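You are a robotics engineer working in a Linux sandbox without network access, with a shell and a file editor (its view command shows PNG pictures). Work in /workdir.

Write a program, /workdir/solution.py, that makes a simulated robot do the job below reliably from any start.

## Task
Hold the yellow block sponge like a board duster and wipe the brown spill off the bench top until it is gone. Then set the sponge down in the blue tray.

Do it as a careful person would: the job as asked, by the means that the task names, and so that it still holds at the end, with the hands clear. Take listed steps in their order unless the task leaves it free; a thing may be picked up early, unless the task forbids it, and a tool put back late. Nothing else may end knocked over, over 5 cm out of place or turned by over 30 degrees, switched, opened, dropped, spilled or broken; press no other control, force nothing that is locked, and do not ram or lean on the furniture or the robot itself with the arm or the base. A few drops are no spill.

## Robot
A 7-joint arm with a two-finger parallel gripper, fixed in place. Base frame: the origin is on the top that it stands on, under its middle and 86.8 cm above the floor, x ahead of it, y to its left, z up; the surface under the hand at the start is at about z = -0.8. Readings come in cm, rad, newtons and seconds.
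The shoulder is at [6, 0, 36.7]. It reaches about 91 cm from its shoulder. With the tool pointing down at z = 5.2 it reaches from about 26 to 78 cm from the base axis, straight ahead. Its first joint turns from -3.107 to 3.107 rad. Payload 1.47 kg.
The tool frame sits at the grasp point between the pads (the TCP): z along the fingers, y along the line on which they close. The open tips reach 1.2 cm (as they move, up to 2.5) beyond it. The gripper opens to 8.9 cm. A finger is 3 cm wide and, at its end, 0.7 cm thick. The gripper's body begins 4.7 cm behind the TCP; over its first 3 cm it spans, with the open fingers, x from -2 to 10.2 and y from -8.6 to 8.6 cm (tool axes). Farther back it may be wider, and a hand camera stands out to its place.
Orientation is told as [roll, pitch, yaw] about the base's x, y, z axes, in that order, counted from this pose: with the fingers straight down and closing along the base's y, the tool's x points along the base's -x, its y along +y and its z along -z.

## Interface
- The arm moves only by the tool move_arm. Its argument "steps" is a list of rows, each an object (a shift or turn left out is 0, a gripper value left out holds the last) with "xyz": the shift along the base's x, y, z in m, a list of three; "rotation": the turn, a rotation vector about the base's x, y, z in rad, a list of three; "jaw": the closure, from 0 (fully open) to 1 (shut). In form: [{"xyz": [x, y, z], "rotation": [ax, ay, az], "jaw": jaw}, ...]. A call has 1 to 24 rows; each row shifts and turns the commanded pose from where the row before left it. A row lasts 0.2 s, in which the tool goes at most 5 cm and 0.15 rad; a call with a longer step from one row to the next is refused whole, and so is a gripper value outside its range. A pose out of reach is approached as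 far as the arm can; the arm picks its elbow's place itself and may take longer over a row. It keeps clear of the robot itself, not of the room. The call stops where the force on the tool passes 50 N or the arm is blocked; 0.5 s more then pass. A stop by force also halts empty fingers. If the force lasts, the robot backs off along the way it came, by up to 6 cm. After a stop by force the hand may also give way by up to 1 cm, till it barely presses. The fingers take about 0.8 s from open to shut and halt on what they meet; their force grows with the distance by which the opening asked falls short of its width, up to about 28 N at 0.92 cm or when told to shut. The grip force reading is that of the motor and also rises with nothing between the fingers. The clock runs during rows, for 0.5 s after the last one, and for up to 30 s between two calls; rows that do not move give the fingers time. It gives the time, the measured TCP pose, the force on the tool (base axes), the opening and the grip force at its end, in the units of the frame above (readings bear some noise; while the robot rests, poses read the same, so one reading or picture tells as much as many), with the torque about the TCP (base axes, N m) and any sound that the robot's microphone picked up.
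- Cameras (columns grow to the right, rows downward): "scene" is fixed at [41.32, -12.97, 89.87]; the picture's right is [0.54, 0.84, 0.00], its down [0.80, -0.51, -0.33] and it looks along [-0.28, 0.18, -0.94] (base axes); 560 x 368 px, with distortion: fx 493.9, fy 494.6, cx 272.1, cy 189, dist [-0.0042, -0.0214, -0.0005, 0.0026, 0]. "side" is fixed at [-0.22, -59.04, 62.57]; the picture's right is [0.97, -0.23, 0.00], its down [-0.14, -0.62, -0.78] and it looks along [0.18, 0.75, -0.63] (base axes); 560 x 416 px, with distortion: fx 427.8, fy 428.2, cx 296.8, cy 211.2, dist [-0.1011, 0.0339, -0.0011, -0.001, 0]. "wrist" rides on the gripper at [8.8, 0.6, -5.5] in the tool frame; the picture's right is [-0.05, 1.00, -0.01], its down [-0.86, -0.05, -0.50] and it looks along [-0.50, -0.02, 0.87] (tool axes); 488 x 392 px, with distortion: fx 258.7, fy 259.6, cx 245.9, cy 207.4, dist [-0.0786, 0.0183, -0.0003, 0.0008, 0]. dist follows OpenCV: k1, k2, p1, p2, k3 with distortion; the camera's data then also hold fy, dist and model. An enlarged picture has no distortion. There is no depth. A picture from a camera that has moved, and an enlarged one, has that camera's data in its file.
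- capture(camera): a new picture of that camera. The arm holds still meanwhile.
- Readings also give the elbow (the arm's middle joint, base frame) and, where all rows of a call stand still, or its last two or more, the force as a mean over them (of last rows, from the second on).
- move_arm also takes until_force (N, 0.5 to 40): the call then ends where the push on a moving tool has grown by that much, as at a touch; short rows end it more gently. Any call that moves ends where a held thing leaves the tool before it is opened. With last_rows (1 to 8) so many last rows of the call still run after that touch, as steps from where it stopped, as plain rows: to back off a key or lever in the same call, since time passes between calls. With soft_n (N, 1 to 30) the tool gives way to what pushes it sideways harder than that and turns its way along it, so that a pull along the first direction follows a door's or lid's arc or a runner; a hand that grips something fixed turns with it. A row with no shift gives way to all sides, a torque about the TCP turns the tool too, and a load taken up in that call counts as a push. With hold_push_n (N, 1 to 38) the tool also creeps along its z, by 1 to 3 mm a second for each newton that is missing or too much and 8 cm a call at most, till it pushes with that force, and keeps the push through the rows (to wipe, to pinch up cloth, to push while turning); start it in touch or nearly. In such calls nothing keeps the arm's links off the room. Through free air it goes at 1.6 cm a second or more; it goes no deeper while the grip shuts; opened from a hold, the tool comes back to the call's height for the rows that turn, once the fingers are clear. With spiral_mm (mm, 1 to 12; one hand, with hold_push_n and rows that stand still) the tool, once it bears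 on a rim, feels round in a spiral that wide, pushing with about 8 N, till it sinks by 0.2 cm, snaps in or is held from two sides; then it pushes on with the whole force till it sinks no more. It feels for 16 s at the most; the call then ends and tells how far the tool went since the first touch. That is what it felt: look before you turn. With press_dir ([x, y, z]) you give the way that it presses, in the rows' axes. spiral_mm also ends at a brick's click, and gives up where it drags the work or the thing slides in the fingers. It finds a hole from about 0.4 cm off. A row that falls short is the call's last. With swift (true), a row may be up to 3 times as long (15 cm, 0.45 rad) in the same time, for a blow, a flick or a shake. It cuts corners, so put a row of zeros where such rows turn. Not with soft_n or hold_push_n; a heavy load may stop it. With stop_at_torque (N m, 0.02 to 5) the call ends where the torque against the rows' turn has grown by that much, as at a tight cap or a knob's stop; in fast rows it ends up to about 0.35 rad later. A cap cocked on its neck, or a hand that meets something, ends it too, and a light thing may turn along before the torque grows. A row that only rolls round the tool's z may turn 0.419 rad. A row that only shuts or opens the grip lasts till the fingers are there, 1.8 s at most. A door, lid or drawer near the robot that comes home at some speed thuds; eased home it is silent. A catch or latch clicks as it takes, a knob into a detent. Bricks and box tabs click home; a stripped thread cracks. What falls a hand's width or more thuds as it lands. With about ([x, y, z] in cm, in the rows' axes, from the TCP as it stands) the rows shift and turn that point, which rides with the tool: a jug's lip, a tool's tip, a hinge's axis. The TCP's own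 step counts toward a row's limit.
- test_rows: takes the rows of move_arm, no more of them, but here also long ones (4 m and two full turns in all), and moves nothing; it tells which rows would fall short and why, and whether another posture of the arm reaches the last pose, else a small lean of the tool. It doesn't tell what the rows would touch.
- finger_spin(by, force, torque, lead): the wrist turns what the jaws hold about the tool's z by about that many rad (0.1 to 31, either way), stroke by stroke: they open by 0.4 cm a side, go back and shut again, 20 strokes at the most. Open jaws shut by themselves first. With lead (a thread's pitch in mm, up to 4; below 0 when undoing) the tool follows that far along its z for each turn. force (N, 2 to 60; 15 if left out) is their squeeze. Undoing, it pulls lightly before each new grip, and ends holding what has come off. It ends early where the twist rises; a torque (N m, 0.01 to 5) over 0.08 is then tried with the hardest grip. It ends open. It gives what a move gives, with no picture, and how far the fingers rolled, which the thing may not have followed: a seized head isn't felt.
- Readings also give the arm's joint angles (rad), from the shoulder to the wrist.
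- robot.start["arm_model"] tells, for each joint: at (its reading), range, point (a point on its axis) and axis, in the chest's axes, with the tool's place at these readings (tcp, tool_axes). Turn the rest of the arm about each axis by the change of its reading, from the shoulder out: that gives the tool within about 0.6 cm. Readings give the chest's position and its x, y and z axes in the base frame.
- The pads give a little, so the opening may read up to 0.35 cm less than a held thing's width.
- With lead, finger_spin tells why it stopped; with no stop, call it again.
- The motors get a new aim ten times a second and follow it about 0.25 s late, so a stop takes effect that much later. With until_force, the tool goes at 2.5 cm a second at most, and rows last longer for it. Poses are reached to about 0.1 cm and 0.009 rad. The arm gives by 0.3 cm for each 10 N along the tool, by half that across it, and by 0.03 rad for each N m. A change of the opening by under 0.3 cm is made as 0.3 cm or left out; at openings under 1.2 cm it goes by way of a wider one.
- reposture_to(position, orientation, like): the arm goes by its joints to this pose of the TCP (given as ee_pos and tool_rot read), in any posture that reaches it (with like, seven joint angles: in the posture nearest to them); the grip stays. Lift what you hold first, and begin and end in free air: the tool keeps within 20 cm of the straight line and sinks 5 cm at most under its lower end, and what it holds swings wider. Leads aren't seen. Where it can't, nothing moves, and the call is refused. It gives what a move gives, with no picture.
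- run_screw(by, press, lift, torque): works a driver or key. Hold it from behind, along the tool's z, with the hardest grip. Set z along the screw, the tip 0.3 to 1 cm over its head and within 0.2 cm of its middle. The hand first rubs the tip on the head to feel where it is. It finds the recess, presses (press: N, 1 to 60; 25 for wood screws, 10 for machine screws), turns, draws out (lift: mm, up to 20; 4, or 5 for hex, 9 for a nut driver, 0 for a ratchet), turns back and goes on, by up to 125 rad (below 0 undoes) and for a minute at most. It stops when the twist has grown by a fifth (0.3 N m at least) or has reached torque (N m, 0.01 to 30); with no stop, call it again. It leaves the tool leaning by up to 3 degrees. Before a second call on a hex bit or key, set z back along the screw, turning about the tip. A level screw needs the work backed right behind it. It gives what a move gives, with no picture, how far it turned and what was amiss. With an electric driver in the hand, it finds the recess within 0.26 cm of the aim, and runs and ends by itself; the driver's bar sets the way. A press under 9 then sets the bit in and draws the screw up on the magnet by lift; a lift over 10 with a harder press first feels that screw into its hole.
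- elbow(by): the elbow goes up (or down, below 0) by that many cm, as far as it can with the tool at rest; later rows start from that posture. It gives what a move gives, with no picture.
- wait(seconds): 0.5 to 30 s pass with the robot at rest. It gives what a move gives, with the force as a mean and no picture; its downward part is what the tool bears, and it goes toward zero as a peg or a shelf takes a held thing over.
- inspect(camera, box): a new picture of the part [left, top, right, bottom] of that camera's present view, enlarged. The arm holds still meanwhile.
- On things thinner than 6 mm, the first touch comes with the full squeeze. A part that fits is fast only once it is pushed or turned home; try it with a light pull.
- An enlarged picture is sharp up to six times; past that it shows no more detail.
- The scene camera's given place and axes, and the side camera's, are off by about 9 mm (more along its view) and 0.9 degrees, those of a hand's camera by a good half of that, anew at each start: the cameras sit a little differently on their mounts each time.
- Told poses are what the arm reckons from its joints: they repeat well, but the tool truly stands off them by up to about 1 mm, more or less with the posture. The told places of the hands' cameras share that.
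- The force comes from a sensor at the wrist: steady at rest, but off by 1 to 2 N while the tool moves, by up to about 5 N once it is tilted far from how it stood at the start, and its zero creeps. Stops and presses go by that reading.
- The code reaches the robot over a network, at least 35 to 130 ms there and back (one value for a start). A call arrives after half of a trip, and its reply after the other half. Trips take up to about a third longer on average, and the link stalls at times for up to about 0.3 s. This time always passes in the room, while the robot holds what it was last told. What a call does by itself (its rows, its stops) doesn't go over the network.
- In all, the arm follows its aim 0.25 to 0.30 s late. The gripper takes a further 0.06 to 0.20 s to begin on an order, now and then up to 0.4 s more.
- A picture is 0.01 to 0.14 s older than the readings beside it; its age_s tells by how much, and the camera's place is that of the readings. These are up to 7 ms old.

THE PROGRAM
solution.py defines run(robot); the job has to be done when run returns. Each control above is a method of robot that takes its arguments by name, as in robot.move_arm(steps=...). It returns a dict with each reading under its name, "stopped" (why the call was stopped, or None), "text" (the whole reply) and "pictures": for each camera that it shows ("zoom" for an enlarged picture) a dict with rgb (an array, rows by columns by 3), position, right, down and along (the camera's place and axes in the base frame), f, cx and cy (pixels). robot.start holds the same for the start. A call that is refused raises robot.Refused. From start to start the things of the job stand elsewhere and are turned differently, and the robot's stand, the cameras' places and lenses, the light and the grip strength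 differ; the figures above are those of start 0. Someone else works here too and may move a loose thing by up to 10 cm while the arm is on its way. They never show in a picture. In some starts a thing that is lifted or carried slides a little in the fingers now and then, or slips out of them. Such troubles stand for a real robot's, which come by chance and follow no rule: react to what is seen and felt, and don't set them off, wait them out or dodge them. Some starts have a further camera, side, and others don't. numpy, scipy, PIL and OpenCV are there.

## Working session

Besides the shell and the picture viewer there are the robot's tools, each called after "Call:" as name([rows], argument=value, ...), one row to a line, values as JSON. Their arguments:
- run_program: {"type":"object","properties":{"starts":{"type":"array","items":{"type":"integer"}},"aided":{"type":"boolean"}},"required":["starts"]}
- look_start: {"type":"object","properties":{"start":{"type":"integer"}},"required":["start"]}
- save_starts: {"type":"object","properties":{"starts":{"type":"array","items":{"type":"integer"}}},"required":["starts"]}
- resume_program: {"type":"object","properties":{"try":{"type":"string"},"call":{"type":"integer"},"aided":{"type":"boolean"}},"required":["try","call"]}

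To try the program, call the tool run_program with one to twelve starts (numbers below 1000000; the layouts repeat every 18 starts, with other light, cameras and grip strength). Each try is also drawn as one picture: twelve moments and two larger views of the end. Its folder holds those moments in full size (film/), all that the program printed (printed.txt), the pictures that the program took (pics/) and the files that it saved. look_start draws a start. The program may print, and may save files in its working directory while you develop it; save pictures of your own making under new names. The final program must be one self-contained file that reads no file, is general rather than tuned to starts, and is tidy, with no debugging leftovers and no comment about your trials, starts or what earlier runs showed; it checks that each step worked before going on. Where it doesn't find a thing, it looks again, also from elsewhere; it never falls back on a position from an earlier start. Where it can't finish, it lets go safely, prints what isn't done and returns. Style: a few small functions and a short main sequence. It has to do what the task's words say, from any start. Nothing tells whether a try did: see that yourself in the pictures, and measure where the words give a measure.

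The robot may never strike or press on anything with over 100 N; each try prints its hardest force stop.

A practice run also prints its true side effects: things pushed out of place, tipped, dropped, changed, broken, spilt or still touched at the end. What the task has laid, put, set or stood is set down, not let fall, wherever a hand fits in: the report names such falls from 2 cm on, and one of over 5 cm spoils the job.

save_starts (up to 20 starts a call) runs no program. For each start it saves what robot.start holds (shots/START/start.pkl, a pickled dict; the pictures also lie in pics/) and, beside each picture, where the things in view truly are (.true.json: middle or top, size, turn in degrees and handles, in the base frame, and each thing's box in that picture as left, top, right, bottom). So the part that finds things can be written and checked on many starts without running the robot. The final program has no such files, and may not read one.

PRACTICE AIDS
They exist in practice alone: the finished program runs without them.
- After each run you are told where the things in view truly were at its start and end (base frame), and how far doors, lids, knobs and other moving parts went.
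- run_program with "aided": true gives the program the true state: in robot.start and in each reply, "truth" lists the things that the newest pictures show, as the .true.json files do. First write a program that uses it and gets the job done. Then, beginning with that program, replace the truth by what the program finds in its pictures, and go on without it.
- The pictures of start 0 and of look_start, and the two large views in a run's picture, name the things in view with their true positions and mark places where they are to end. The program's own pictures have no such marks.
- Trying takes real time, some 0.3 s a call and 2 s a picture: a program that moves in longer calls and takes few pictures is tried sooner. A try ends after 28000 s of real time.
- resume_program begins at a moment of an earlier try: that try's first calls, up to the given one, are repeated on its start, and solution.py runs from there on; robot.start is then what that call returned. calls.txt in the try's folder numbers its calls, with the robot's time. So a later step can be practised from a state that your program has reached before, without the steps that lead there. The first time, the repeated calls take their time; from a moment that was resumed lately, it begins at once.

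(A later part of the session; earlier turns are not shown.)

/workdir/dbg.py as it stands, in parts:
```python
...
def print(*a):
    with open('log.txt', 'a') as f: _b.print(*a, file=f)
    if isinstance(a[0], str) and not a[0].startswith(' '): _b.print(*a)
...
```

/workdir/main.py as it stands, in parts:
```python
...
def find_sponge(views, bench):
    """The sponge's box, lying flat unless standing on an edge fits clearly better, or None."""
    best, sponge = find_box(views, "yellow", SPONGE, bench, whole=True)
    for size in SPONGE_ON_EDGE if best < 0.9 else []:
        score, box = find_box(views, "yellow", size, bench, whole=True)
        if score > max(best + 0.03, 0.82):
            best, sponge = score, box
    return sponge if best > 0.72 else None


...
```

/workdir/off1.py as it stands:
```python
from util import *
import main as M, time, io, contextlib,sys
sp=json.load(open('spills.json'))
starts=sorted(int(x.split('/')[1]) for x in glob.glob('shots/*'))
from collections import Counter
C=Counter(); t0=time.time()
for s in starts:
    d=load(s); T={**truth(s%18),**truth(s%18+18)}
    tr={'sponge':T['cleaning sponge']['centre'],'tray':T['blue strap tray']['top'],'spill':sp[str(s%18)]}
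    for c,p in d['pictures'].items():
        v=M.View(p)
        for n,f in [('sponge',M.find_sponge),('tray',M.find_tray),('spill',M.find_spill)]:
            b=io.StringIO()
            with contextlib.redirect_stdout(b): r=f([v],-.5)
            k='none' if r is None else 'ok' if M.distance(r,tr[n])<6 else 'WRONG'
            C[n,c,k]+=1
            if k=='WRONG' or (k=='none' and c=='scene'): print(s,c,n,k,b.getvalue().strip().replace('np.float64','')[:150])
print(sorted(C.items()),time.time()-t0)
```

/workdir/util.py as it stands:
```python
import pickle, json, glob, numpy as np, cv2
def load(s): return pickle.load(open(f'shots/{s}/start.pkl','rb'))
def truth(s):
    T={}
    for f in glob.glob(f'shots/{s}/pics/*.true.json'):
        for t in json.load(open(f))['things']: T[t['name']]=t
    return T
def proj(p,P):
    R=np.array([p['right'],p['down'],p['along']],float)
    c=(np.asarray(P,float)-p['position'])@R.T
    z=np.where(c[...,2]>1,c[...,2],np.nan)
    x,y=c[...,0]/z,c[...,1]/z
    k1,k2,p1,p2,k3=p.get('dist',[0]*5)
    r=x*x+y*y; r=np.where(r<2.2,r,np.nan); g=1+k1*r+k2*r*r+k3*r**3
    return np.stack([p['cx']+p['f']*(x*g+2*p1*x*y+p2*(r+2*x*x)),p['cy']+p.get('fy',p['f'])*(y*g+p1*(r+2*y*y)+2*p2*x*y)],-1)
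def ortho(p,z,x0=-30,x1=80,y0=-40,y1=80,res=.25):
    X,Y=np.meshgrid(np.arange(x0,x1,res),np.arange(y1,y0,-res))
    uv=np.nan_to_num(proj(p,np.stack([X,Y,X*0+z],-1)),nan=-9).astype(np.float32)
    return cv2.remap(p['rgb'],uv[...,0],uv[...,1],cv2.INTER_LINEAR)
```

```bash
cd /workdir && sed -i 's/return sponge if best > 0.72 else None/return sponge if best > 0.78 else None/' main.py && python off1.py | tail -1; grep -v '# DEBUG' main.py > solution.py; wc -l solution.py; awk 'length>120' solution.py; python -m pyflakes solution.py 2>&1 | head; sed -n '255,560p' solution.py
```

```text
[(('spill', 'scene', 'none'), 10), (('spill', 'scene', 'ok'), 28), (('spill', 'side', 'ok'), 38), (('spill', 'wrist', 'none'), 16), (('spill', 'wrist', 'ok'), 22), (('sponge', 'scene', 'none'), 2), (('sponge', 'scene', 'ok'), 36), (('sponge', 'side', 'none'), 1), (('sponge', 'side', 'ok'), 37), (('sponge', 'wrist', 'none'), 26), (('sponge', 'wrist', 'ok'), 12), (('tray', 'scene', 'ok'), 38), (('tray', 'side', 'none'), 1), (('tray', 'side', 'ok'), 37), (('tray', 'wrist', 'WRONG'), 1), (('tray', 'wrist', 'none'), 12), (('tray', 'wrist', 'ok'), 25)] 16.918425798416138
658 solution.py
python3.13: No module named pyflakes
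    puddle = ndimage.binary_dilation(brown, iterations=3) | (away < spill[2] + 1)
    puddle = ndimage.binary_propagation(away < spill[2], mask=puddle)
    taken = ndimage.binary_opening(~bare & ~puddle, iterations=2)
    return grid[brown & puddle, :2], grid[taken, :2]


# ---------------------------------------------------------------- moving

class Arm:
    """The robot, its latest reading and what it has learnt of the bench and its hand camera."""

    def __init__(self, robot):
        self.robot, self.reading = robot, robot.start
        self.fixed_cameras = [name for name in ("scene", "side") if name in robot.start["pictures"]]
        self.bench, self.bench_felt = 0.0, False   # the robot stands on the bench, about level with it
        self.camera_error = np.zeros(2)            # along and across the heading
        self.holding, self.taken_from = False, None

    @property
    def orientation(self):
        return Rotation.from_euler("xyz", self.reading["tool_rot"])

    @property
    def pose(self):
        yaw = 2 * np.arctan2(*self.orientation.as_quat()[2:])
        return np.array([*self.reading["ee_pos"], wrap(yaw + np.pi)])

    def rows(self, poses, step):
        """Rows straight through the poses; the wrist never turns past its end stop."""
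        way = [np.array([*pose[:3], bearing(pose) + twist(pose)]) for pose in (self.pose, *poses)]
        rows, position, turned = [], way[0][:3], self.orientation
        for a, b in zip(way, way[1:]):
            length = np.linalg.norm(b[:3] - a[:3]) + 28 * abs(b[3] - a[3])
            length += distance(a, b) if lean(a) or lean(b) else 0
            for pose in np.linspace(a, b, int(length / step) + 2)[1:]:
                turn = (orientation(pose) * turned.inv()).as_rotvec()
                turn /= max(1, np.linalg.norm(turn) / (0.04 * step))
                rows.append({"xyz": ((pose[:3] - position) / 100).tolist(), "rotation": turn.tolist()})
                position, turned = pose[:3], Rotation.from_rotvec(turn) * turned
        return rows

    def reaches(self, *poses):
        return "would fall short" not in self.robot.test_rows(steps=self.rows(poses, 60))

    def send(self, rows, **options):
        """Run rows and check the hold on the sponge; gives the reason if they ended early."""
        for first in range(0, len(rows), 24):
            self.reading = self.robot.move_arm(steps=rows[first:first + 24], **options)
            stopped = self.reading["stopped"]
            if self.holding and self.reading["gripper_force"] < 2 and not self.jaw(SQUEEZE):
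                raise Setback("the sponge slipped out of the fingers")
            if stopped:
                return stopped
        return ""

    def go(self, *poses, step=3.5, **options):
        """Move through the poses, raising the elbow if it is in the way; True if an awaited touch came."""
        for _ in range(3):
            stopped = self.send(self.rows(poses, step), **options)
            if "blocked" not in stopped:
                break
            self.reading = self.robot.elbow(by=10)
        touched = "until_force" in options and "force" in stopped
        if stopped and not touched and np.linalg.norm(self.pose[:3] - poses[-1][:3]) > 1:
            raise Setback(f"the arm did not get through ({stopped})")
        return touched

    def rise(self):
        if self.pose[2] < TRAVEL_Z - 1:
            self.go(at_height(self.pose, TRAVEL_Z))

    def travel(self, place, heading, z=TRAVEL_Z):
        """Rise, then swing round the arm's axis to a pose above the place."""
        self.rise()
        ends = [(distance(p, ARM_AXIS), bearing(p), p[2], twist(p)) for p in (self.pose, (*place[:2], z, heading))]
        arc = np.linspace(*ends, int(abs(ends[1][1] - ends[0][1]) / 0.4) + 2)[1:]
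        self.go(*[(*polar(radius, angle), height, angle + turn) for radius, angle, height, turn in arc])

    def hover(self, pose, height=HOVER):
        self.travel(pose, pose[3])
        self.go(at_height(pose, self.bench + height))

    def feel_down(self, height, step=0.4):
        """Sink gently to a height over the bench; True if something was touched on the way."""
        return self.go(at_height(self.pose, self.bench + height), step=step, until_force=2.5)

    def press_down(self):
        """Press the held sponge on what is below; gives how much higher than on the bench that ends."""
        self.feel_down(GRIP_HEIGHT - 0.5)
        self.send([{}] * 6, hold_push_n=PUSH)
        return self.pose[2] - self.bench - GRIP_HEIGHT

    def jaw(self, closure):
        """Set the fingers; True if they then hold something."""
        self.reading = self.robot.move_arm(steps=[{"jaw": closure}, {}, {}])
        self.holding = closure == SQUEEZE and self.reading["gripper_force"] > 1.2
        return self.holding

    def look(self, camera="wrist"):
        view = View(self.robot.capture(camera=camera)["pictures"][camera])
        if camera == "wrist":
            view.position[:2] -= self.camera_error @ axes(self.pose[3])
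        return view


def cheapest(arm, options):
    """Of (cost, path) options, the cheapest path that the arm can come down to and follow, or None."""
    for _, path in sorted(options):
        if all(abs(twist(pose)) < 2.6 for pose in path) and arm.reaches(at_height(path[0], arm.pose[2]), *path):
    return None


# ---------------------------------------------------------------- looking round

def wide_views(arm):
    """Views of the bench from where the arm is, then from one lookout after another."""
    yield from map(arm.look, arm.fixed_cameras)
    for angle, radius in ((0.7, 54), (1.3, 46), (0.1, 46), (-0.6, 50), (0.7, 34)):
        arm.travel(polar(radius, angle), angle, TRAVEL_Z + 11)
        yield from map(arm.look, ["wrist", *arm.fixed_cameras])


def close_views(arm, place):
    """Hand camera views of a place; with the sponge in the way it takes a row of them."""
    angle, radius = bearing(place), distance(place, ARM_AXIS)
    if not arm.holding:
        arm.travel(polar(np.clip(radius + 3, 26, 66), angle), angle)
        return [arm.look()]
    views = []
    for back in (-3, 2.5, 8):
        arm.travel(polar(np.clip(radius, 24, 66), angle) + back * axes(angle)[1], angle - np.pi / 2)
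        views.append(arm.look())
    held = np.all([view.mask["warm"] | view.mask["black"] for view in views], axis=0)
    for view in views:
        view.mask["hand"] = ndimage.binary_dilation(ndimage.binary_opening(held, iterations=3), iterations=7)
    return views


def locate(arm, finder, name, guess=None):
    """A thing as the hand camera sees it from close by, and those views."""
    sightings = (finder([view], arm.bench) for view in wide_views(arm))
    for sighting in chain([guess], sightings):
        if sighting is not None:
            views = close_views(arm, sighting)
            thing = finder(views, arm.bench)
            if thing is not None and distance(thing, sighting) < 14:
                return thing, views
    raise Setback(f"the {name} was not found")


def measure_spill(arm):
    """The spill's circle. Seeing it from two sides also tells how far the hand camera is off."""
    spill, _ = locate(arm, find_spill, "spill")
    headings = bearing(spill) + np.array([1.2, -1.2])
    circles = []
    for heading in headings:
        arm.travel(arm.pose, heading)
        circles.append(find_spill([arm.look()], arm.bench))
    if any(circle is None or distance(circle, spill) > 3 or abs(circle[2] - spill[2]) > 0.5 for circle in circles):
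        return spill
    arm.camera_error = (circles[0] - circles[1])[:2] @ np.linalg.inv(axes(headings[0]) - axes(headings[1]))
    centre = circles[0][:2] - arm.camera_error @ axes(headings[0])
    return np.array([*centre, max(circle[2] for circle in (spill, *circles))])


# ---------------------------------------------------------------- taking the sponge

def plan_grasp(arm, sponge, views):
    """The most central pose astride a flat sponge that is clear and in reach, or None."""
    sides = within(find_tray(views, arm.bench), beside(sponge, [(0, -5), (0, 5)]))
    if sponge.size != SPONGE or sides[0] != sides[1]:   # a tray wall would get between the fingers
        return None
    lowest = arm.bench + (GRIP_HEIGHT if arm.bench_felt else 0.3)
    options = []
    for flip, skew, along in product((0, np.pi), (0, -0.2, 0.2), (0, -0.8, 0.8, -2, 2, -3.2, 3.2)):
        pose = (*beside(sponge, (along, 0)), lowest, sponge.yaw + flip + skew)
        cost = abs(along) + 3 * abs(skew) + 0.5 * abs(twist(pose)) + 5 * crowding(views, pose, "yellow")
        options.append((cost, [pose]))
    path = cheapest(arm, options)
    return None if path is None else path[0]


def grip(arm, grasp):
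    """Go down astride the sponge, feel for the bench if its height is not known yet, and squeeze."""
    if abs(wrap(grasp[3] - arm.pose[3])) > 0.7:
        arm.hover(grasp)
    arm.go(at_height(grasp, arm.bench + HOVER), at_height(grasp, arm.bench + 7))
    if arm.feel_down(GRIP_HEIGHT):
        return False
    if not arm.bench_felt:
        if not arm.feel_down(-2, step=0.25):
            raise Setback("the bench was not felt beside the sponge")
        arm.bench, arm.bench_felt = arm.pose[2] - OPEN_TIPS, True
        arm.go(at_height(arm.pose, arm.bench + GRIP_HEIGHT))
    arm.taken_from = arm.pose
    return arm.jaw(SQUEEZE)


def held_by_middle(arm):
    """Whether the hand camera sees the sponge end about half its length ahead of the fingers."""
    probes = [(*(arm.pose[:2] + ahead * axes(arm.pose[3])[0]), arm.bench) for ahead in (2.8, 6.6)]
    near, far = arm.look().shows(["yellow"], np.array(probes))
    return near and not far


def release(arm):
    """Let go of the sponge where it rests; if it comes up clinging to a finger, press it off."""
    arm.jaw(RELEASE)
    for _ in range(2):
        arm.go(at_height(arm.pose, arm.bench + HOVER))
        if find_sponge([arm.look()], arm.bench):
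            break
        arm.feel_down(GRIP_HEIGHT - 0.5)
        arm.jaw(OPEN)
    arm.rise()


def drag_clear(arm, sponge, views):
    """Draw the sponge towards open bench with the fingertips; one that stands on an edge topples flat."""
    if within(find_tray(views, arm.bench), [sponge[:2]])[0]:
        raise Setback("the sponge lies in the tray where the fingers cannot get round it")
    flat = sponge.size == SPONGE
    top = sponge.size[2] + SHUT_TIPS
    options = []
    for turn in np.arange(8) * np.pi / 4 if flat else (-np.pi / 2, np.pi / 2):
        way = axes(sponge.yaw + turn)[0]
        bare = seen_as(views, ["bench", "brown"], ring(sponge[:2] + 9 * way, 4, arm.bench)).mean()
        for along in (0, -2.5, 2.5):
            start = beside(sponge, (along, 0))
            path = [(*xy, arm.bench + top - 1, bearing(sponge)) for xy in (start, start + 5.5 * way)]
            options.append((0.1 * abs(along) - bare + crowding(views, path[1], "yellow"), path))
    path = cheapest(arm, options)
    if path is None:
        raise Setback("the sponge is out of reach")
    arm.rise()
    arm.jaw(SHUT)
    arm.hover(path[0], top + 5)
    if arm.feel_down(top - 1.5):
        depth = arm.pose[2] - 0.6
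        arm.go(at_height(path[0], depth), at_height(path[1], depth - (0 if flat else 1)), step=0.6)


def take_sponge(arm):
    """Grip the sponge from above across the middle of its width, so that its broad face points down."""
    arm.rise()
    sponge = find_sponge([arm.look()], arm.bench)
    for _ in range(6):
        arm.rise()
        arm.jaw(OPEN)
        sponge, views = locate(arm, find_sponge, "sponge", sponge)
        grasp = plan_grasp(arm, sponge, views)
        if grasp is not None:
            arm.hover(grasp)
            now = find_sponge([arm.look()], arm.bench)
            if now is None or distance(now, sponge) > 2.5:
                continue
            sponge, grasp = now, plan_grasp(arm, now, views)
        if grasp is None or not grip(arm, grasp):
            drag_clear(arm, sponge, views)
        elif distance(grasp, sponge) > 1 or not held_by_middle(arm):
            outward = polar(distance(grasp, ARM_AXIS) + 3, bearing(grasp))
            arm.go((*outward, arm.pose[2] + 0.5, grasp[3]), step=1)
            release(arm)
        else:
            return
    raise Setback("the sponge could not be gripped by its middle")


# ---------------------------------------------------------------- wiping

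def strokes(stain, things, heading, overrun):
    """Broadside strokes to and fro over the stain, short of other things, and the share they cover."""
    stain, things = stain @ axes(heading).T, things @ axes(heading).T
    low, high = stain.min(axis=0), stain.max(axis=0)
    middle, half = (low + high) / 2, np.array(SPONGE[:2]) / 2
    spread = max((high[0] - low[0]) / 2 - half[0] + 0.8 + 0.6 * overrun, 0.3)
    turns, cover = [], np.zeros(len(stain))
    for lane in middle[0] + np.array([0, spread, -spread]):
        in_lane = things[abs(things[:, 0] - lane) < half[0] + 0.8, 1]
        first = max([low[1] - overrun, *(in_lane[in_lane < middle[1]] + half[1] + 1.5)])
        last = min([high[1] + overrun, *(in_lane[in_lane >= middle[1]] - half[1] - 1.5)])
        if first < last:
            centre = np.clip(middle[1], first, last)
            turns += [(lane, centre), (lane, first), (lane, last), (lane, centre)]
            inset = [half[0] - abs(stain[:, 0] - lane), stain[:, 1] - first + 2.5, last + 2.5 - stain[:, 1]]
            cover = np.maximum(cover, np.clip(np.min(inset, axis=0), 0, 1))
    return [np.array(turn) @ axes(heading) for turn in turns[1:]], cover.mean()


def plan_wipe(arm, stain, things, views):
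    """The reachable strokes that cover the stain best."""
    options = []
    for turn, overrun in product(np.arange(-2.4, 2.5, 0.2), (2.0, 0.0, -1.5)):
        heading = bearing(stain.mean(axis=0)) + turn
        places, cover = strokes(stain, things, heading, overrun)
        path = [(*xy, arm.bench + GRIP_HEIGHT - 0.5, heading) for xy in places]
        if path:
            length = sum(map(distance, path, path[1:]))
            crowded = max(crowding(views, pose, "brown") for pose in path[:2])
            options.append((-40 * cover - 0.05 * length + 0.3 * abs(turn) + 2 * crowded, path))
    path = cheapest(arm, options)
    if path is None:
        raise Setback("there is no clear way to wipe the spill")
    return path
```

```bash
cd /workdir && python - <<'E'
import random
random.seed(5)
for r in range(3):
    print([random.randrange(600,55000)*18+k for k in range(18)])
E
```

```text
[745596, 312121, 885836, 433731, 948838, 825287, 883608, 779965, 636056, 45009, 560080, 926165, 304590, 776371, 71978, 195837, 144358, 449387]
[564120, 301663, 459956, 652233, 131080, 687839, 304926, 26269, 873332, 266463, 492274, 340499, 225588, 914089, 470210, 199077, 909610, 951155]
[95652, 174493, 739730, 739173, 535540, 160259, 166794, 12895, 17072, 257877, 923374, 264989, 206454, 207193, 352076, 380805, 245428, 646901]
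```

Call:
run_program(starts=[745596,312121,885836,433731,948838,825287,883608,779965,636056])

```text
start 745596: the program ran to its end; ended at 127 s after 110 calls; force stops 0; side effects: none; picture: runs/020_start745596/film.png
truly, at the start (base frame, cm): cleaning sponge middle [44.2, 13.2, 0.7]; blue strap tray top [14.6, -18.0, -0.4], turned 51.0 degrees; proofer spray trigger middle [66.3, 12.4, 17.2], turned to -0.0 degrees (shut 0.0, open 20.0); cleaner spray trigger middle [52.8, -0.4, 17.2], turned to -0.0 degrees (shut 0.0, open 20.0); suede brush middle [35.3, 19.1, 0.9], turned -74.0 degrees; proofer spray middle [69.1, 11.2, 10.5], turned -24.0 degrees; cleaner spray middle [55.2, -2.2, 10.5], turned -36.0 degrees; polishing cloth middle [52.3, 39.4, -0.7], its own corners [[38.1, 37.8, -0.7], [53.4, 25.4, -0.6], [65.9, 40.8, -0.7], [50.6, 53.2, -0.7]], 100% lying open; blow station valve button middle [77.8, 19.8, 5.2], slid to -0.0 (shut 0.0, open 0.5)
truly, at the end (base frame, cm): cleaning sponge middle [14.7, -18.0, 1.1]; blue strap tray top [14.6, -18.0, -0.4], turned 51.0 degrees; buckle finisher power switch middle [17.9, -31.0, 4.7], turned to -0.0 degrees (shut 0.0, open 90.0); strap tray middle [14.6, -18.0, 1.2], turned 51.0 degrees; buckle finisher timer dial middle [12.0, -36.9, 4.7], turned to -0.0 degrees (shut 0.0, open 180.0); buckle finisher lid middle [20.9, -48.4, 17.0], turned to -0.0 degrees (shut 0.0, open 100.0); buckle finisher start button middle [4.8, -45.1, 3.0], slid to -0.0 (shut 0.0, open 0.5); insole middle [-12.2, -22.5, -0.5], turned -52.0 degrees; dull buckle middle [42.4, -20.9, 0.1], turned -26.0 degrees; dull buckle middle [41.5, -26.8, 0.1], turned 11.0 degrees; dull buckle tray middle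 [46.4, -24.6, 1.2], turned -9.0 degrees; cleaner spray trigger middle [52.8, -0.4, 17.2], turned to -0.0 degrees (shut 0.0, open 20.0)
truly, parts that move: proofer spray trigger turns from 0 (shut) to 20 (open) degrees: -0 at the start, -0 to -0 on the way, -0 at the end; cleaner spray trigger turns from 0 (shut) to 20 (open) degrees: -0 at the start, -0 to -0 on the way, -0 at the end; blow station valve button slides from 0 (shut) to 5 (open) mm: -0 at the start, -0 to -0 on the way, -0 at the end; buckle finisher power switch turns from 0 (shut) to 90 (open) degrees: -0 at the start, -0 to -0 on the way, -0 at the end; buckle finisher timer dial turns from 0 (shut) to 180 (open) degrees: -0 at the start, -0 to -0 on the way, -0 at the end; buckle finisher lid turns from 0 (shut) to 100 (open) degrees: -0 at the start, -0 to -0 on the way, -0 at the end; buckle finisher start button slides from 0 (shut) to 5 (open) mm: -0 at the start, -0 to -0 on the way, -0 at the end
Done: the spill is gone. The sponge lies in the tray.

start 312121: the program ran to its end; ended at 108 s after 73 calls; force stops 0; side effects: none; picture: runs/020_start312121/film.png
truly, at the start (base frame, cm): cleaning sponge middle [19.9, 24.0, 0.9]; blue strap tray top [60.1, 17.6, -0.2], turned 118.0 degrees; cleaner spray trigger middle [25.4, 43.7, 17.4], turned to -0.0 degrees (shut 0.0, open 20.0); cleaner spray middle [22.9, 45.5, 10.6], turned 144.0 degrees; dull buckle middle [41.5, 45.2, 0.2], turned 100.0 degrees; dull buckle middle [37.4, 53.2, 0.2], turned 95.0 degrees; dull buckle tray middle [42.1, 50.6, 1.4], turned 117.0 degrees; proofer spray middle [8.6, 46.1, 10.6], turned 77.0 degrees; dull buckle middle [46.8, 48.0, 0.2], turned 138.0 degrees; dull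 buckle middle [42.7, 56.0, 0.2], turned 129.0 degrees; buckle finisher power switch middle [68.2, 41.6, 4.9], turned to -0.0 degrees (shut 0.0, open 90.0); strap tray middle [60.1, 17.6, 1.4], turned 118.0 degrees; suede brush middle [23.1, 3.6, 1.1], turned 66.0 degrees; blow station valve button middle [-10.4, 40.1, 5.4], slid to -0.0 (shut 0.0, open 0.5)
truly, at the end (base frame, cm): cleaning sponge middle [60.1, 17.9, 1.3]; blue strap tray top [60.1, 17.6, -0.2], turned 118.0 degrees; strap tray middle [60.1, 17.6, 1.4], turned 118.0 degrees; buckle finisher power switch middle [68.2, 41.6, 4.9], turned to -0.0 degrees (shut 0.0, open 90.0); insole middle [84.0, 15.4, -0.3], turned 133.0 degrees; buckle finisher timer dial middle [76.5, 42.5, 4.9], turned to -0.0 degrees (shut 0.0, open 180.0); dull buckle middle [46.8, 48.0, 0.2], turned 138.0 degrees; dull buckle middle [41.5, 45.2, 0.2], turned 100.0 degrees; buckle finisher lid middle [76.9, 57.0, 17.2], turned to -0.0 degrees (shut 0.0, open 100.0)
truly, parts that move: cleaner spray trigger turns from 0 (shut) to 20 (open) degrees: -0 at the start, -0 to -0 on the way, -0 at the end; buckle finisher power switch turns from 0 (shut) to 90 (open) degrees: -0 at the start, -0 to -0 on the way, -0 at the end; blow station valve button slides from 0 (shut) to 5 (open) mm: -0 at the start, -0 to -0 on the way, -0 at the end; proofer spray trigger turns from 0 (shut) to 20 (open) degrees: -0 at the start, -0 to -0 on the way, -0 at the end; buckle finisher timer dial turns from 0 (shut) to 180 (open) degrees: -0 at the start, -0 to -0 on the way, -0 at the end; buckle finisher lid turns from 0 (shut) to 100 (open) degrees: -0 at the start, -0 to -0 on the way, -0 at the end; buckle finisher start button slides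 from 0 (shut) to 5 (open) mm: -0 at the start, -0 to -0 on the way, -0 at the end
Done: the spill is gone. The sponge lies in the tray.

start 885836: the program ran to its end; ended at 108 s after 71 calls; force stops 0; side effects: none; picture: runs/020_start885836/film.png
truly, at the start (base frame, cm): cleaning sponge middle [0.4, 31.7, 0.9]; blue strap tray top [28.8, 58.4, -0.2], turned 32.0 degrees; cleaner spray trigger middle [-8.2, 55.2, 17.4], turned to -0.0 degrees (shut 0.0, open 20.0); cleaner spray middle [-11.2, 55.9, 10.6], turned 168.0 degrees; proofer spray trigger middle [-30.6, 40.4, 17.4], turned to -0.0 degrees (shut 0.0, open 20.0); suede brush middle [12.4, 18.5, 1.1], turned 146.0 degrees; proofer spray middle [-30.7, 43.5, 10.6], turned 91.0 degrees; dull buckle middle [-5.1, 67.5, 0.2], turned 142.0 degrees; strap tray middle [28.8, 58.4, 1.4], turned 32.0 degrees; dull buckle tray middle [-8.3, 71.9, 1.4], turned 159.0 degrees; dull buckle middle [-3.0, 73.1, 0.2], turned 179.0 degrees; dull buckle middle [-13.5, 70.7, 0.2], turned 137.0 degrees; polishing cloth middle [-5.9, 5.0, -0.6], its own corners [[8.2, 7.7, -0.6], [-8.0, 18.9, -0.4], [-19.4, 2.7, -0.6], [-3.2, -8.6, -0.5]], 100% lying open
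truly, at the end (base frame, cm): cleaning sponge middle [28.8, 58.4, 1.3]; blue strap tray top [28.8, 58.4, -0.2], turned 32.0 degrees; strap tray middle [28.8, 58.4, 1.4], turned 32.0 degrees; buckle finisher power switch middle [23.4, 77.7, 4.9], turned to -0.0 degrees (shut 0.0, open 90.0); buckle finisher timer dial middle [29.0, 84.0, 4.9], turned to -0.0 degrees (shut 0.0, open 180.0); cleaner spray trigger middle [-8.2, 55.2, 17.4], turned to -0.0 degrees (shut 0.0, open 20.0); insole middle [52.7, 69.7, -0.3], turned 164.0 degrees; buckle finisher lid middle [19.3, 94.9, 17.2], turned to -0.0 degrees (shut 0.0, open 100.0); buckle finisher start button middle [35.5, 92.7, 3.2], slid to -0.0 (shut 0.0, open 0.5)
truly, parts that move: cleaner spray trigger turns from 0 (shut) to 20 (open) degrees: -0 at the start, -0 to -0 on the way, -0 at the end; proofer spray trigger turns from 0 (shut) to 20 (open) degrees: -0 at the start, -0 to -0 on the way, -0 at the end; blow station valve button slides from 0 (shut) to 5 (open) mm: -0 at the start, -0 to -0 on the way, -0 at the end; buckle finisher power switch turns from 0 (shut) to 90 (open) degrees: -0 at the start, -0 to -0 on the way, -0 at the end; buckle finisher timer dial turns from 0 (shut) to 180 (open) degrees: -0 at the start, -0 to -0 on the way, -0 at the end; buckle finisher lid turns from 0 (shut) to 100 (open) degrees: -0 at the start, -0 to -0 on the way, -0 at the end; buckle finisher start button slides from 0 (shut) to 5 (open) mm: -0 at the start, -0 to -0 on the way, -0 at the end
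Done: the spill is gone. The sponge lies in the tray.

start 433731: the program ran to its end; ended at 100 s after 70 calls; force stops 0; side effects: none; picture: runs/020_start433731/film.png
truly, at the start (base frame, cm): cleaning sponge middle [6.8, 30.8, 1.3]; blue strap tray top [39.8, 57.0, 0.2], turned 169.0 degrees; strap tray middle [39.8, 57.0, 1.8], turned 169.0 degrees; suede brush middle [17.7, 23.5, 1.5], turned 134.0 degrees; cleaner spray trigger middle [-3.5, 44.8, 17.8], turned to -0.0 degrees (shut 0.0, open 20.0)
truly, at the end (base frame, cm): cleaning sponge middle [39.7, 56.9, 1.7]; blue strap tray top [39.9, 56.9, 0.2], turned 169.0 degrees; strap tray middle [39.9, 56.9, 1.8], turned 169.0 degrees; buckle finisher power switch middle [29.7, 76.9, 5.3], turned to -0.0 degrees (shut 0.0, open 90.0); buckle finisher timer dial middle [35.2, 83.2, 5.3], turned to -0.0 degrees (shut 0.0, open 180.0); insole middle [60.6, 70.7, 0.1], turned 122.0 degrees; buckle finisher lid middle [25.4, 94.0, 17.6], turned to -0.0 degrees (shut 0.0, open 100.0); dull buckle middle [9.4, 67.0, 0.6], turned 117.0 degrees; buckle finisher start button middle [41.6, 91.9, 3.6], slid to -0.0 (shut 0.0, open 0.5)
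truly, parts that move: cleaner spray trigger turns from 0 (shut) to 20 (open) degrees: -0 at the start, -0 to -0 on the way, -0 at the end; proofer spray trigger turns from 0 (shut) to 20 (open) degrees: -0 at the start, -0 to -0 on the way, -0 at the end; blow station valve button slides from 0 (shut) to 5 (open) mm: -0 at the start, -0 to -0 on the way, -0 at the end; buckle finisher power switch turns from 0 (shut) to 90 (open) degrees: -0 at the start, -0 to -0 on the way, -0 at the end; buckle finisher timer dial turns from 0 (shut) to 180 (open) degrees: -0 at the start, -0 to -0 on the way, -0 at the end; buckle finisher lid turns from 0 (shut) to 100 (open) degrees: -0 at the start, -0 to -0 on the way, -0 at the end; buckle finisher start button slides from 0 (shut) to 5 (open) mm: -0 at the start, -0 to -0 on the way, -0 at the end
Done: the spill is gone. The sponge lies in the tray.

start 948838: the program ran to its end; ended at 111 s after 72 calls; force stops 0; side effects: none; picture: runs/020_start948838/film.png
truly, at the start (base frame, cm): cleaning sponge middle [3.1, 34.6, 1.1]; blue strap tray top [41.0, 58.0, 0.0], turned -95.0 degrees; suede brush middle [16.5, 26.2, 1.3], turned 119.0 degrees; polishing cloth middle [-1.9, 7.6, -0.3], its own corners [[12.1, 10.9, -0.3], [-4.6, 21.3, -0.2], [-15.2, 4.5, -0.3], [1.6, -5.9, -0.3]], 100% lying open
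truly, at the end (base frame, cm): cleaning sponge middle [40.9, 57.9, 1.5]; blue strap tray top [41.0, 58.0, 0.0], turned -95.0 degrees; strap tray middle [41.0, 58.0, 1.6], turned -95.0 degrees; insole middle [54.9, 76.2, -0.1], turned 159.0 degrees; buckle finisher power switch middle [23.8, 81.6, 5.1], turned to -0.0 degrees (shut 0.0, open 90.0); buckle finisher timer dial middle [29.0, 88.2, 5.1], turned to -0.0 degrees (shut 0.0, open 180.0)
truly, parts that move: cleaner spray trigger turns from 0 (shut) to 20 (open) degrees: -0 at the start, -0 to -0 on the way, -0 at the end; proofer spray trigger turns from 0 (shut) to 20 (open) degrees: -0 at the start, -0 to -0 on the way, -0 at the end; blow station valve button slides from 0 (shut) to 5 (open) mm: -0 at the start, -0 to -0 on the way, -0 at the end; buckle finisher power switch turns from 0 (shut) to 90 (open) degrees: -0 at the start, -0 to -0 on the way, -0 at the end; buckle finisher timer dial turns from 0 (shut) to 180 (open) degrees: -0 at the start, -0 to -0 on the way, -0 at the end; buckle finisher lid turns from 0 (shut) to 100 (open) degrees: -0 at the start, -0 to -0 on the way, -0 at the end; buckle finisher start button slides from 0 (shut) to 5 (open) mm: -0 at the start, -0 to -0 on the way, -0 at the end
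Done: the spill is gone. The sponge lies in the tray.

start 825287: the program ran to its end; ended at 113 s after 75 calls; force stops 0; side effects: none; picture: runs/020_start825287/film.png
truly, at the start (base frame, cm): cleaning sponge middle [7.5, 28.6, 0.8]; blue strap tray top [43.4, 54.4, -0.3], turned -97.0 degrees; suede brush middle [24.0, 10.9, 1.0], turned 106.0 degrees; cleaner spray trigger middle [2.0, 45.6, 17.4], turned to -0.0 degrees (shut 0.0, open 20.0); strap tray middle [43.4, 54.4, 1.3], turned -97.0 degrees
truly, at the end (base frame, cm): cleaning sponge middle [43.0, 53.4, 1.2]; blue strap tray top [43.4, 54.4, -0.3], turned -97.0 degrees; strap tray middle [43.4, 54.4, 1.3], turned -97.0 degrees; buckle finisher power switch middle [38.2, 69.9, 4.8], turned to -0.0 degrees (shut 0.0, open 90.0); buckle finisher timer dial middle [44.7, 75.2, 4.8], turned to -0.0 degrees (shut 0.0, open 180.0); buckle finisher lid middle [37.0, 87.6, 17.1], turned to -0.0 degrees (shut 0.0, open 100.0); insole middle [67.9, 57.8, -0.4], turned 157.0 degrees; buckle finisher start button middle [52.6, 82.6, 3.1], slid to -0.0 (shut 0.0, open 0.5); dull buckle middle [16.1, 61.3, 0.2], turned 100.0 degrees; dull buckle middle [17.7, 70.1, 0.2], turned 91.0 degrees; dull buckle tray middle [14.0, 66.3, 1.3], turned 79.0 degrees; cleaner spray trigger middle [2.0, 45.6, 17.4], turned to -0.0 degrees (shut 0.0, open 20.0); dull buckle middle [10.2, 62.4, 0.2], turned 62.0 degrees
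truly, parts that move: cleaner spray trigger turns from 0 (shut) to 20 (open) degrees: -0 at the start, -0 to -0 on the way, -0 at the end; proofer spray trigger turns from 0 (shut) to 20 (open) degrees: -0 at the start, -0 to -0 on the way, -0 at the end; blow station valve button slides from 0 (shut) to 5 (open) mm: -0 at the start, -0 to -0 on the way, -0 at the end; buckle finisher power switch turns from 0 (shut) to 90 (open) degrees: -0 at the start, -0 to -0 on the way, -0 at the end; buckle finisher timer dial turns from 0 (shut) to 180 (open) degrees: -0 at the start, -0 to -0 on the way, -0 at the end; buckle finisher lid turns from 0 (shut) to 100 (open) degrees: -0 at the start, -0 to -0 on the way, -0 at the end; buckle finisher start button slides from 0 (shut) to 5 (open) mm: -0 at the start, -0 to -0 on the way, -0 at the end
Done: the spill is gone. The sponge lies in the tray.

start 883608: the program ran to its end; ended at 109 s after 72 calls; force stops 0; side effects: none; picture: runs/020_start883608/film.png
truly, at the start (base frame, cm): cleaning sponge middle [0.8, 31.2, 0.5]; blue strap tray top [34.4, 51.7, -0.6], turned -57.0 degrees; cleaner spray trigger middle [-19.1, 49.6, 17.0], turned to -0.0 degrees (shut 0.0, open 20.0); suede brush middle [10.4, 23.0, 0.7], turned 106.0 degrees; proofer spray trigger middle [-21.9, 33.4, 17.0], turned to -0.0 degrees (shut 0.0, open 20.0); cleaner spray middle [-20.4, 52.4, 10.3], turned 115.0 degrees; proofer spray middle [-24.0, 35.6, 10.3], turned 133.0 degrees; strap tray middle [34.4, 51.7, 1.0], turned -57.0 degrees; dull buckle middle [4.7, 70.7, -0.1], turned 141.0 degrees; dull buckle tray middle [1.6, 75.1, 1.0], turned 158.0 degrees; dull buckle middle [-3.7, 74.0, -0.1], turned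 136.0 degrees; dull buckle middle [6.9, 76.2, -0.1], turned 179.0 degrees; polishing cloth middle [-7.6, 5.1, -0.9], its own corners [[6.7, 6.6, -0.9], [-8.5, 19.1, -0.8], [-21.2, 3.8, -0.9], [-5.9, -8.7, -0.9]], 100% lying open; buckle finisher power switch middle [27.4, 75.2, 4.5], turned to -0.0 degrees (shut 0.0, open 90.0)
truly, at the end (base frame, cm): cleaning sponge middle [34.6, 51.5, 0.9]; blue strap tray top [34.4, 51.6, -0.6], turned -57.0 degrees; strap tray middle [34.4, 51.6, 1.0], turned -57.0 degrees; insole middle [56.9, 64.7, -0.7], turned 154.0 degrees; buckle finisher lid middle [24.6, 92.7, 16.8], turned to -0.0 degrees (shut 0.0, open 100.0)
truly, parts that move: cleaner spray trigger turns from 0 (shut) to 20 (open) degrees: -0 at the start, -0 to -0 on the way, -0 at the end; proofer spray trigger turns from 0 (shut) to 20 (open) degrees: -0 at the start, -0 to -0 on the way, -0 at the end; buckle finisher power switch turns from 0 (shut) to 90 (open) degrees: -0 at the start, -0 to -0 on the way, -0 at the end; blow station valve button slides from 0 (shut) to 5 (open) mm: -0 at the start, -0 to -0 on the way, -0 at the end; buckle finisher timer dial turns from 0 (shut) to 180 (open) degrees: -0 at the start, -0 to -0 on the way, -0 at the end; buckle finisher lid turns from 0 (shut) to 100 (open) degrees: -0 at the start, -0 to -0 on the way, -0 at the end; buckle finisher start button slides from 0 (shut) to 5 (open) mm: -0 at the start, -0 to -0 on the way, -0 at the end
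Done: the spill is gone. The sponge lies in the tray.

start 779965: the program ran to its end; ended at 116 s after 74 calls; force stops 0; side effects: none; picture: runs/020_start779965/film.png
truly, at the start (base frame, cm): cleaning sponge middle [22.0, 23.7, 0.7]; blue strap tray top [57.1, 23.4, -0.4], turned -16.0 degrees; suede brush middle [27.3, 6.9, 0.9], turned 114.0 degrees; strap tray middle [57.1, 23.4, 1.2], turned -16.0 degrees
truly, at the end (base frame, cm): cleaning sponge middle [57.1, 23.4, 1.1]; blue strap tray top [57.1, 23.4, -0.4], turned -16.0 degrees; strap tray middle [57.1, 23.4, 1.2], turned -16.0 degrees; buckle finisher power switch middle [70.7, 40.4, 4.7], turned to -0.0 degrees (shut 0.0, open 90.0); dull buckle middle [47.1, 48.2, 0.0], turned 107.0 degrees; cleaner spray trigger middle [24.5, 42.5, 17.2], turned to -0.0 degrees (shut 0.0, open 20.0); dull buckle middle [41.1, 48.6, 0.0], turned 70.0 degrees; dull buckle tray middle [44.3, 52.9, 1.2], turned 87.0 degrees; insole middle [87.2, 13.3, -0.5], turned 118.0 degrees; suede brush middle [27.3, 6.9, 0.9], turned 114.0 degrees
truly, parts that move: cleaner spray trigger turns from 0 (shut) to 20 (open) degrees: -0 at the start, -0 to -0 on the way, -0 at the end; buckle finisher power switch turns from 0 (shut) to 90 (open) degrees: -0 at the start, -0 to -0 on the way, -0 at the end; proofer spray trigger turns from 0 (shut) to 20 (open) degrees: -0 at the start, -0 to -0 on the way, -0 at the end; blow station valve button slides from 0 (shut) to 5 (open) mm: -0 at the start, -0 to -0 on the way, -0 at the end; buckle finisher timer dial turns from 0 (shut) to 180 (open) degrees: -0 at the start, -0 to -0 on the way, -0 at the end; buckle finisher lid turns from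 0 (shut) to 100 (open) degrees: -0 at the start, -0 to -0 on the way, -0 at the end; buckle finisher start button slides from 0 (shut) to 5 (open) mm: -0 at the start, -0 to -0 on the way, -0 at the end
Done: the spill is gone. The sponge lies in the tray.

start 636056: the program ran to its end; ended at 106 s after 72 calls; force stops 0; side effects: none; picture: runs/020_start636056/film.png
truly, at the start (base frame, cm): cleaning sponge middle [0.2, 32.3, 1.0]; blue strap tray top [38.0, 55.3, -0.1], turned -128.0 degrees; cleaner spray middle [-13.6, 46.4, 10.7], turned -159.0 degrees; suede brush middle [19.3, 19.4, 1.2], turned 139.0 degrees; proofer spray trigger middle [-27.5, 30.3, 17.5], turned to -0.0 degrees (shut 0.0, open 20.0); polishing cloth middle [-5.0, 5.3, -0.4], its own corners [[9.0, 8.6, -0.4], [-7.6, 19.1, -0.3], [-18.4, 2.4, -0.4], [-1.7, -8.2, -0.4]], 100% lying open; proofer spray middle [-30.6, 30.5, 10.7], turned 176.0 degrees; strap tray middle [38.0, 55.3, 1.5], turned -128.0 degrees
truly, at the end (base frame, cm): cleaning sponge middle [38.0, 55.1, 1.4]; blue strap tray top [38.0, 55.3, -0.1], turned -128.0 degrees; strap tray middle [38.0, 55.3, 1.5], turned -128.0 degrees; insole middle [52.0, 73.6, -0.2], turned 166.0 degrees; buckle finisher power switch middle [21.4, 79.1, 5.0], turned to -0.0 degrees (shut 0.0, open 90.0); buckle finisher timer dial middle [26.6, 85.7, 5.0], turned to -0.0 degrees (shut 0.0, open 180.0)
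truly, parts that move: proofer spray trigger turns from 0 (shut) to 20 (open) degrees: -0 at the start, -0 to -0 on the way, -0 at the end; buckle finisher power switch turns from 0 (shut) to 90 (open) degrees: -0 at the start, -0 to -0 on the way, -0 at the end; cleaner spray trigger turns from 0 (shut) to 20 (open) degrees: -0 at the start, -0 to -0 on the way, -0 at the end; blow station valve button slides from 0 (shut) to 5 (open) mm: -0 at the start, -0 to -0 on the way, -0 at the end; buckle finisher timer dial turns from 0 (shut) to 180 (open) degrees: -0 at the start, -0 to -0 on the way, -0 at the end; buckle finisher lid turns from 0 (shut) to 100 (open) degrees: -0 at the start, -0 to -0 on the way, -0 at the end; buckle finisher start button slides from 0 (shut) to 5 (open) mm: -0 at the start, -0 to -0 on the way, -0 at the end
Done: the spill is gone. The sponge lies in the tray.
```

```bash
cd /workdir && cat > ba.py <<'E'
# before/after crops of the spill (enlarged) + last wrist picture
import sys,glob,cv2,numpy as np
T=[]
for d in sorted(sum([glob.glob(f'runs/{a}*') for a in sys.argv[1:]],[])):
    w=sorted(glob.glob(d+'/pics/*_wrist.png')); n=[int(f.split('/')[-1][:3]) for f in w]
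    i=int(np.argmax(np.diff(n)))
    a,b=[cv2.resize(cv2.imread(f)[40:200,165:325],(220,220),interpolation=cv2.INTER_CUBIC) for f in (w[i-1],w[i+2])]
    c=cv2.resize(cv2.imread(w[-1])[:300,140:360],(161,220),interpolation=cv2.INTER_AREA)
    t=np.pad(np.hstack([a,b,c]),((0,4),(0,6),(0,0))); cv2.putText(t,d.split('start')[1],(3,14),0,.45,(0,0,255),1); T.append(t)
while len(T)%3: T.append(T[0]*0)
cv2.imwrite('pics/ba.png',np.vstack([np.hstack(T[i:i+3]) for i in range(0,len(T),3)]))
E
python ba.py 020
```

```text
(no output)
```

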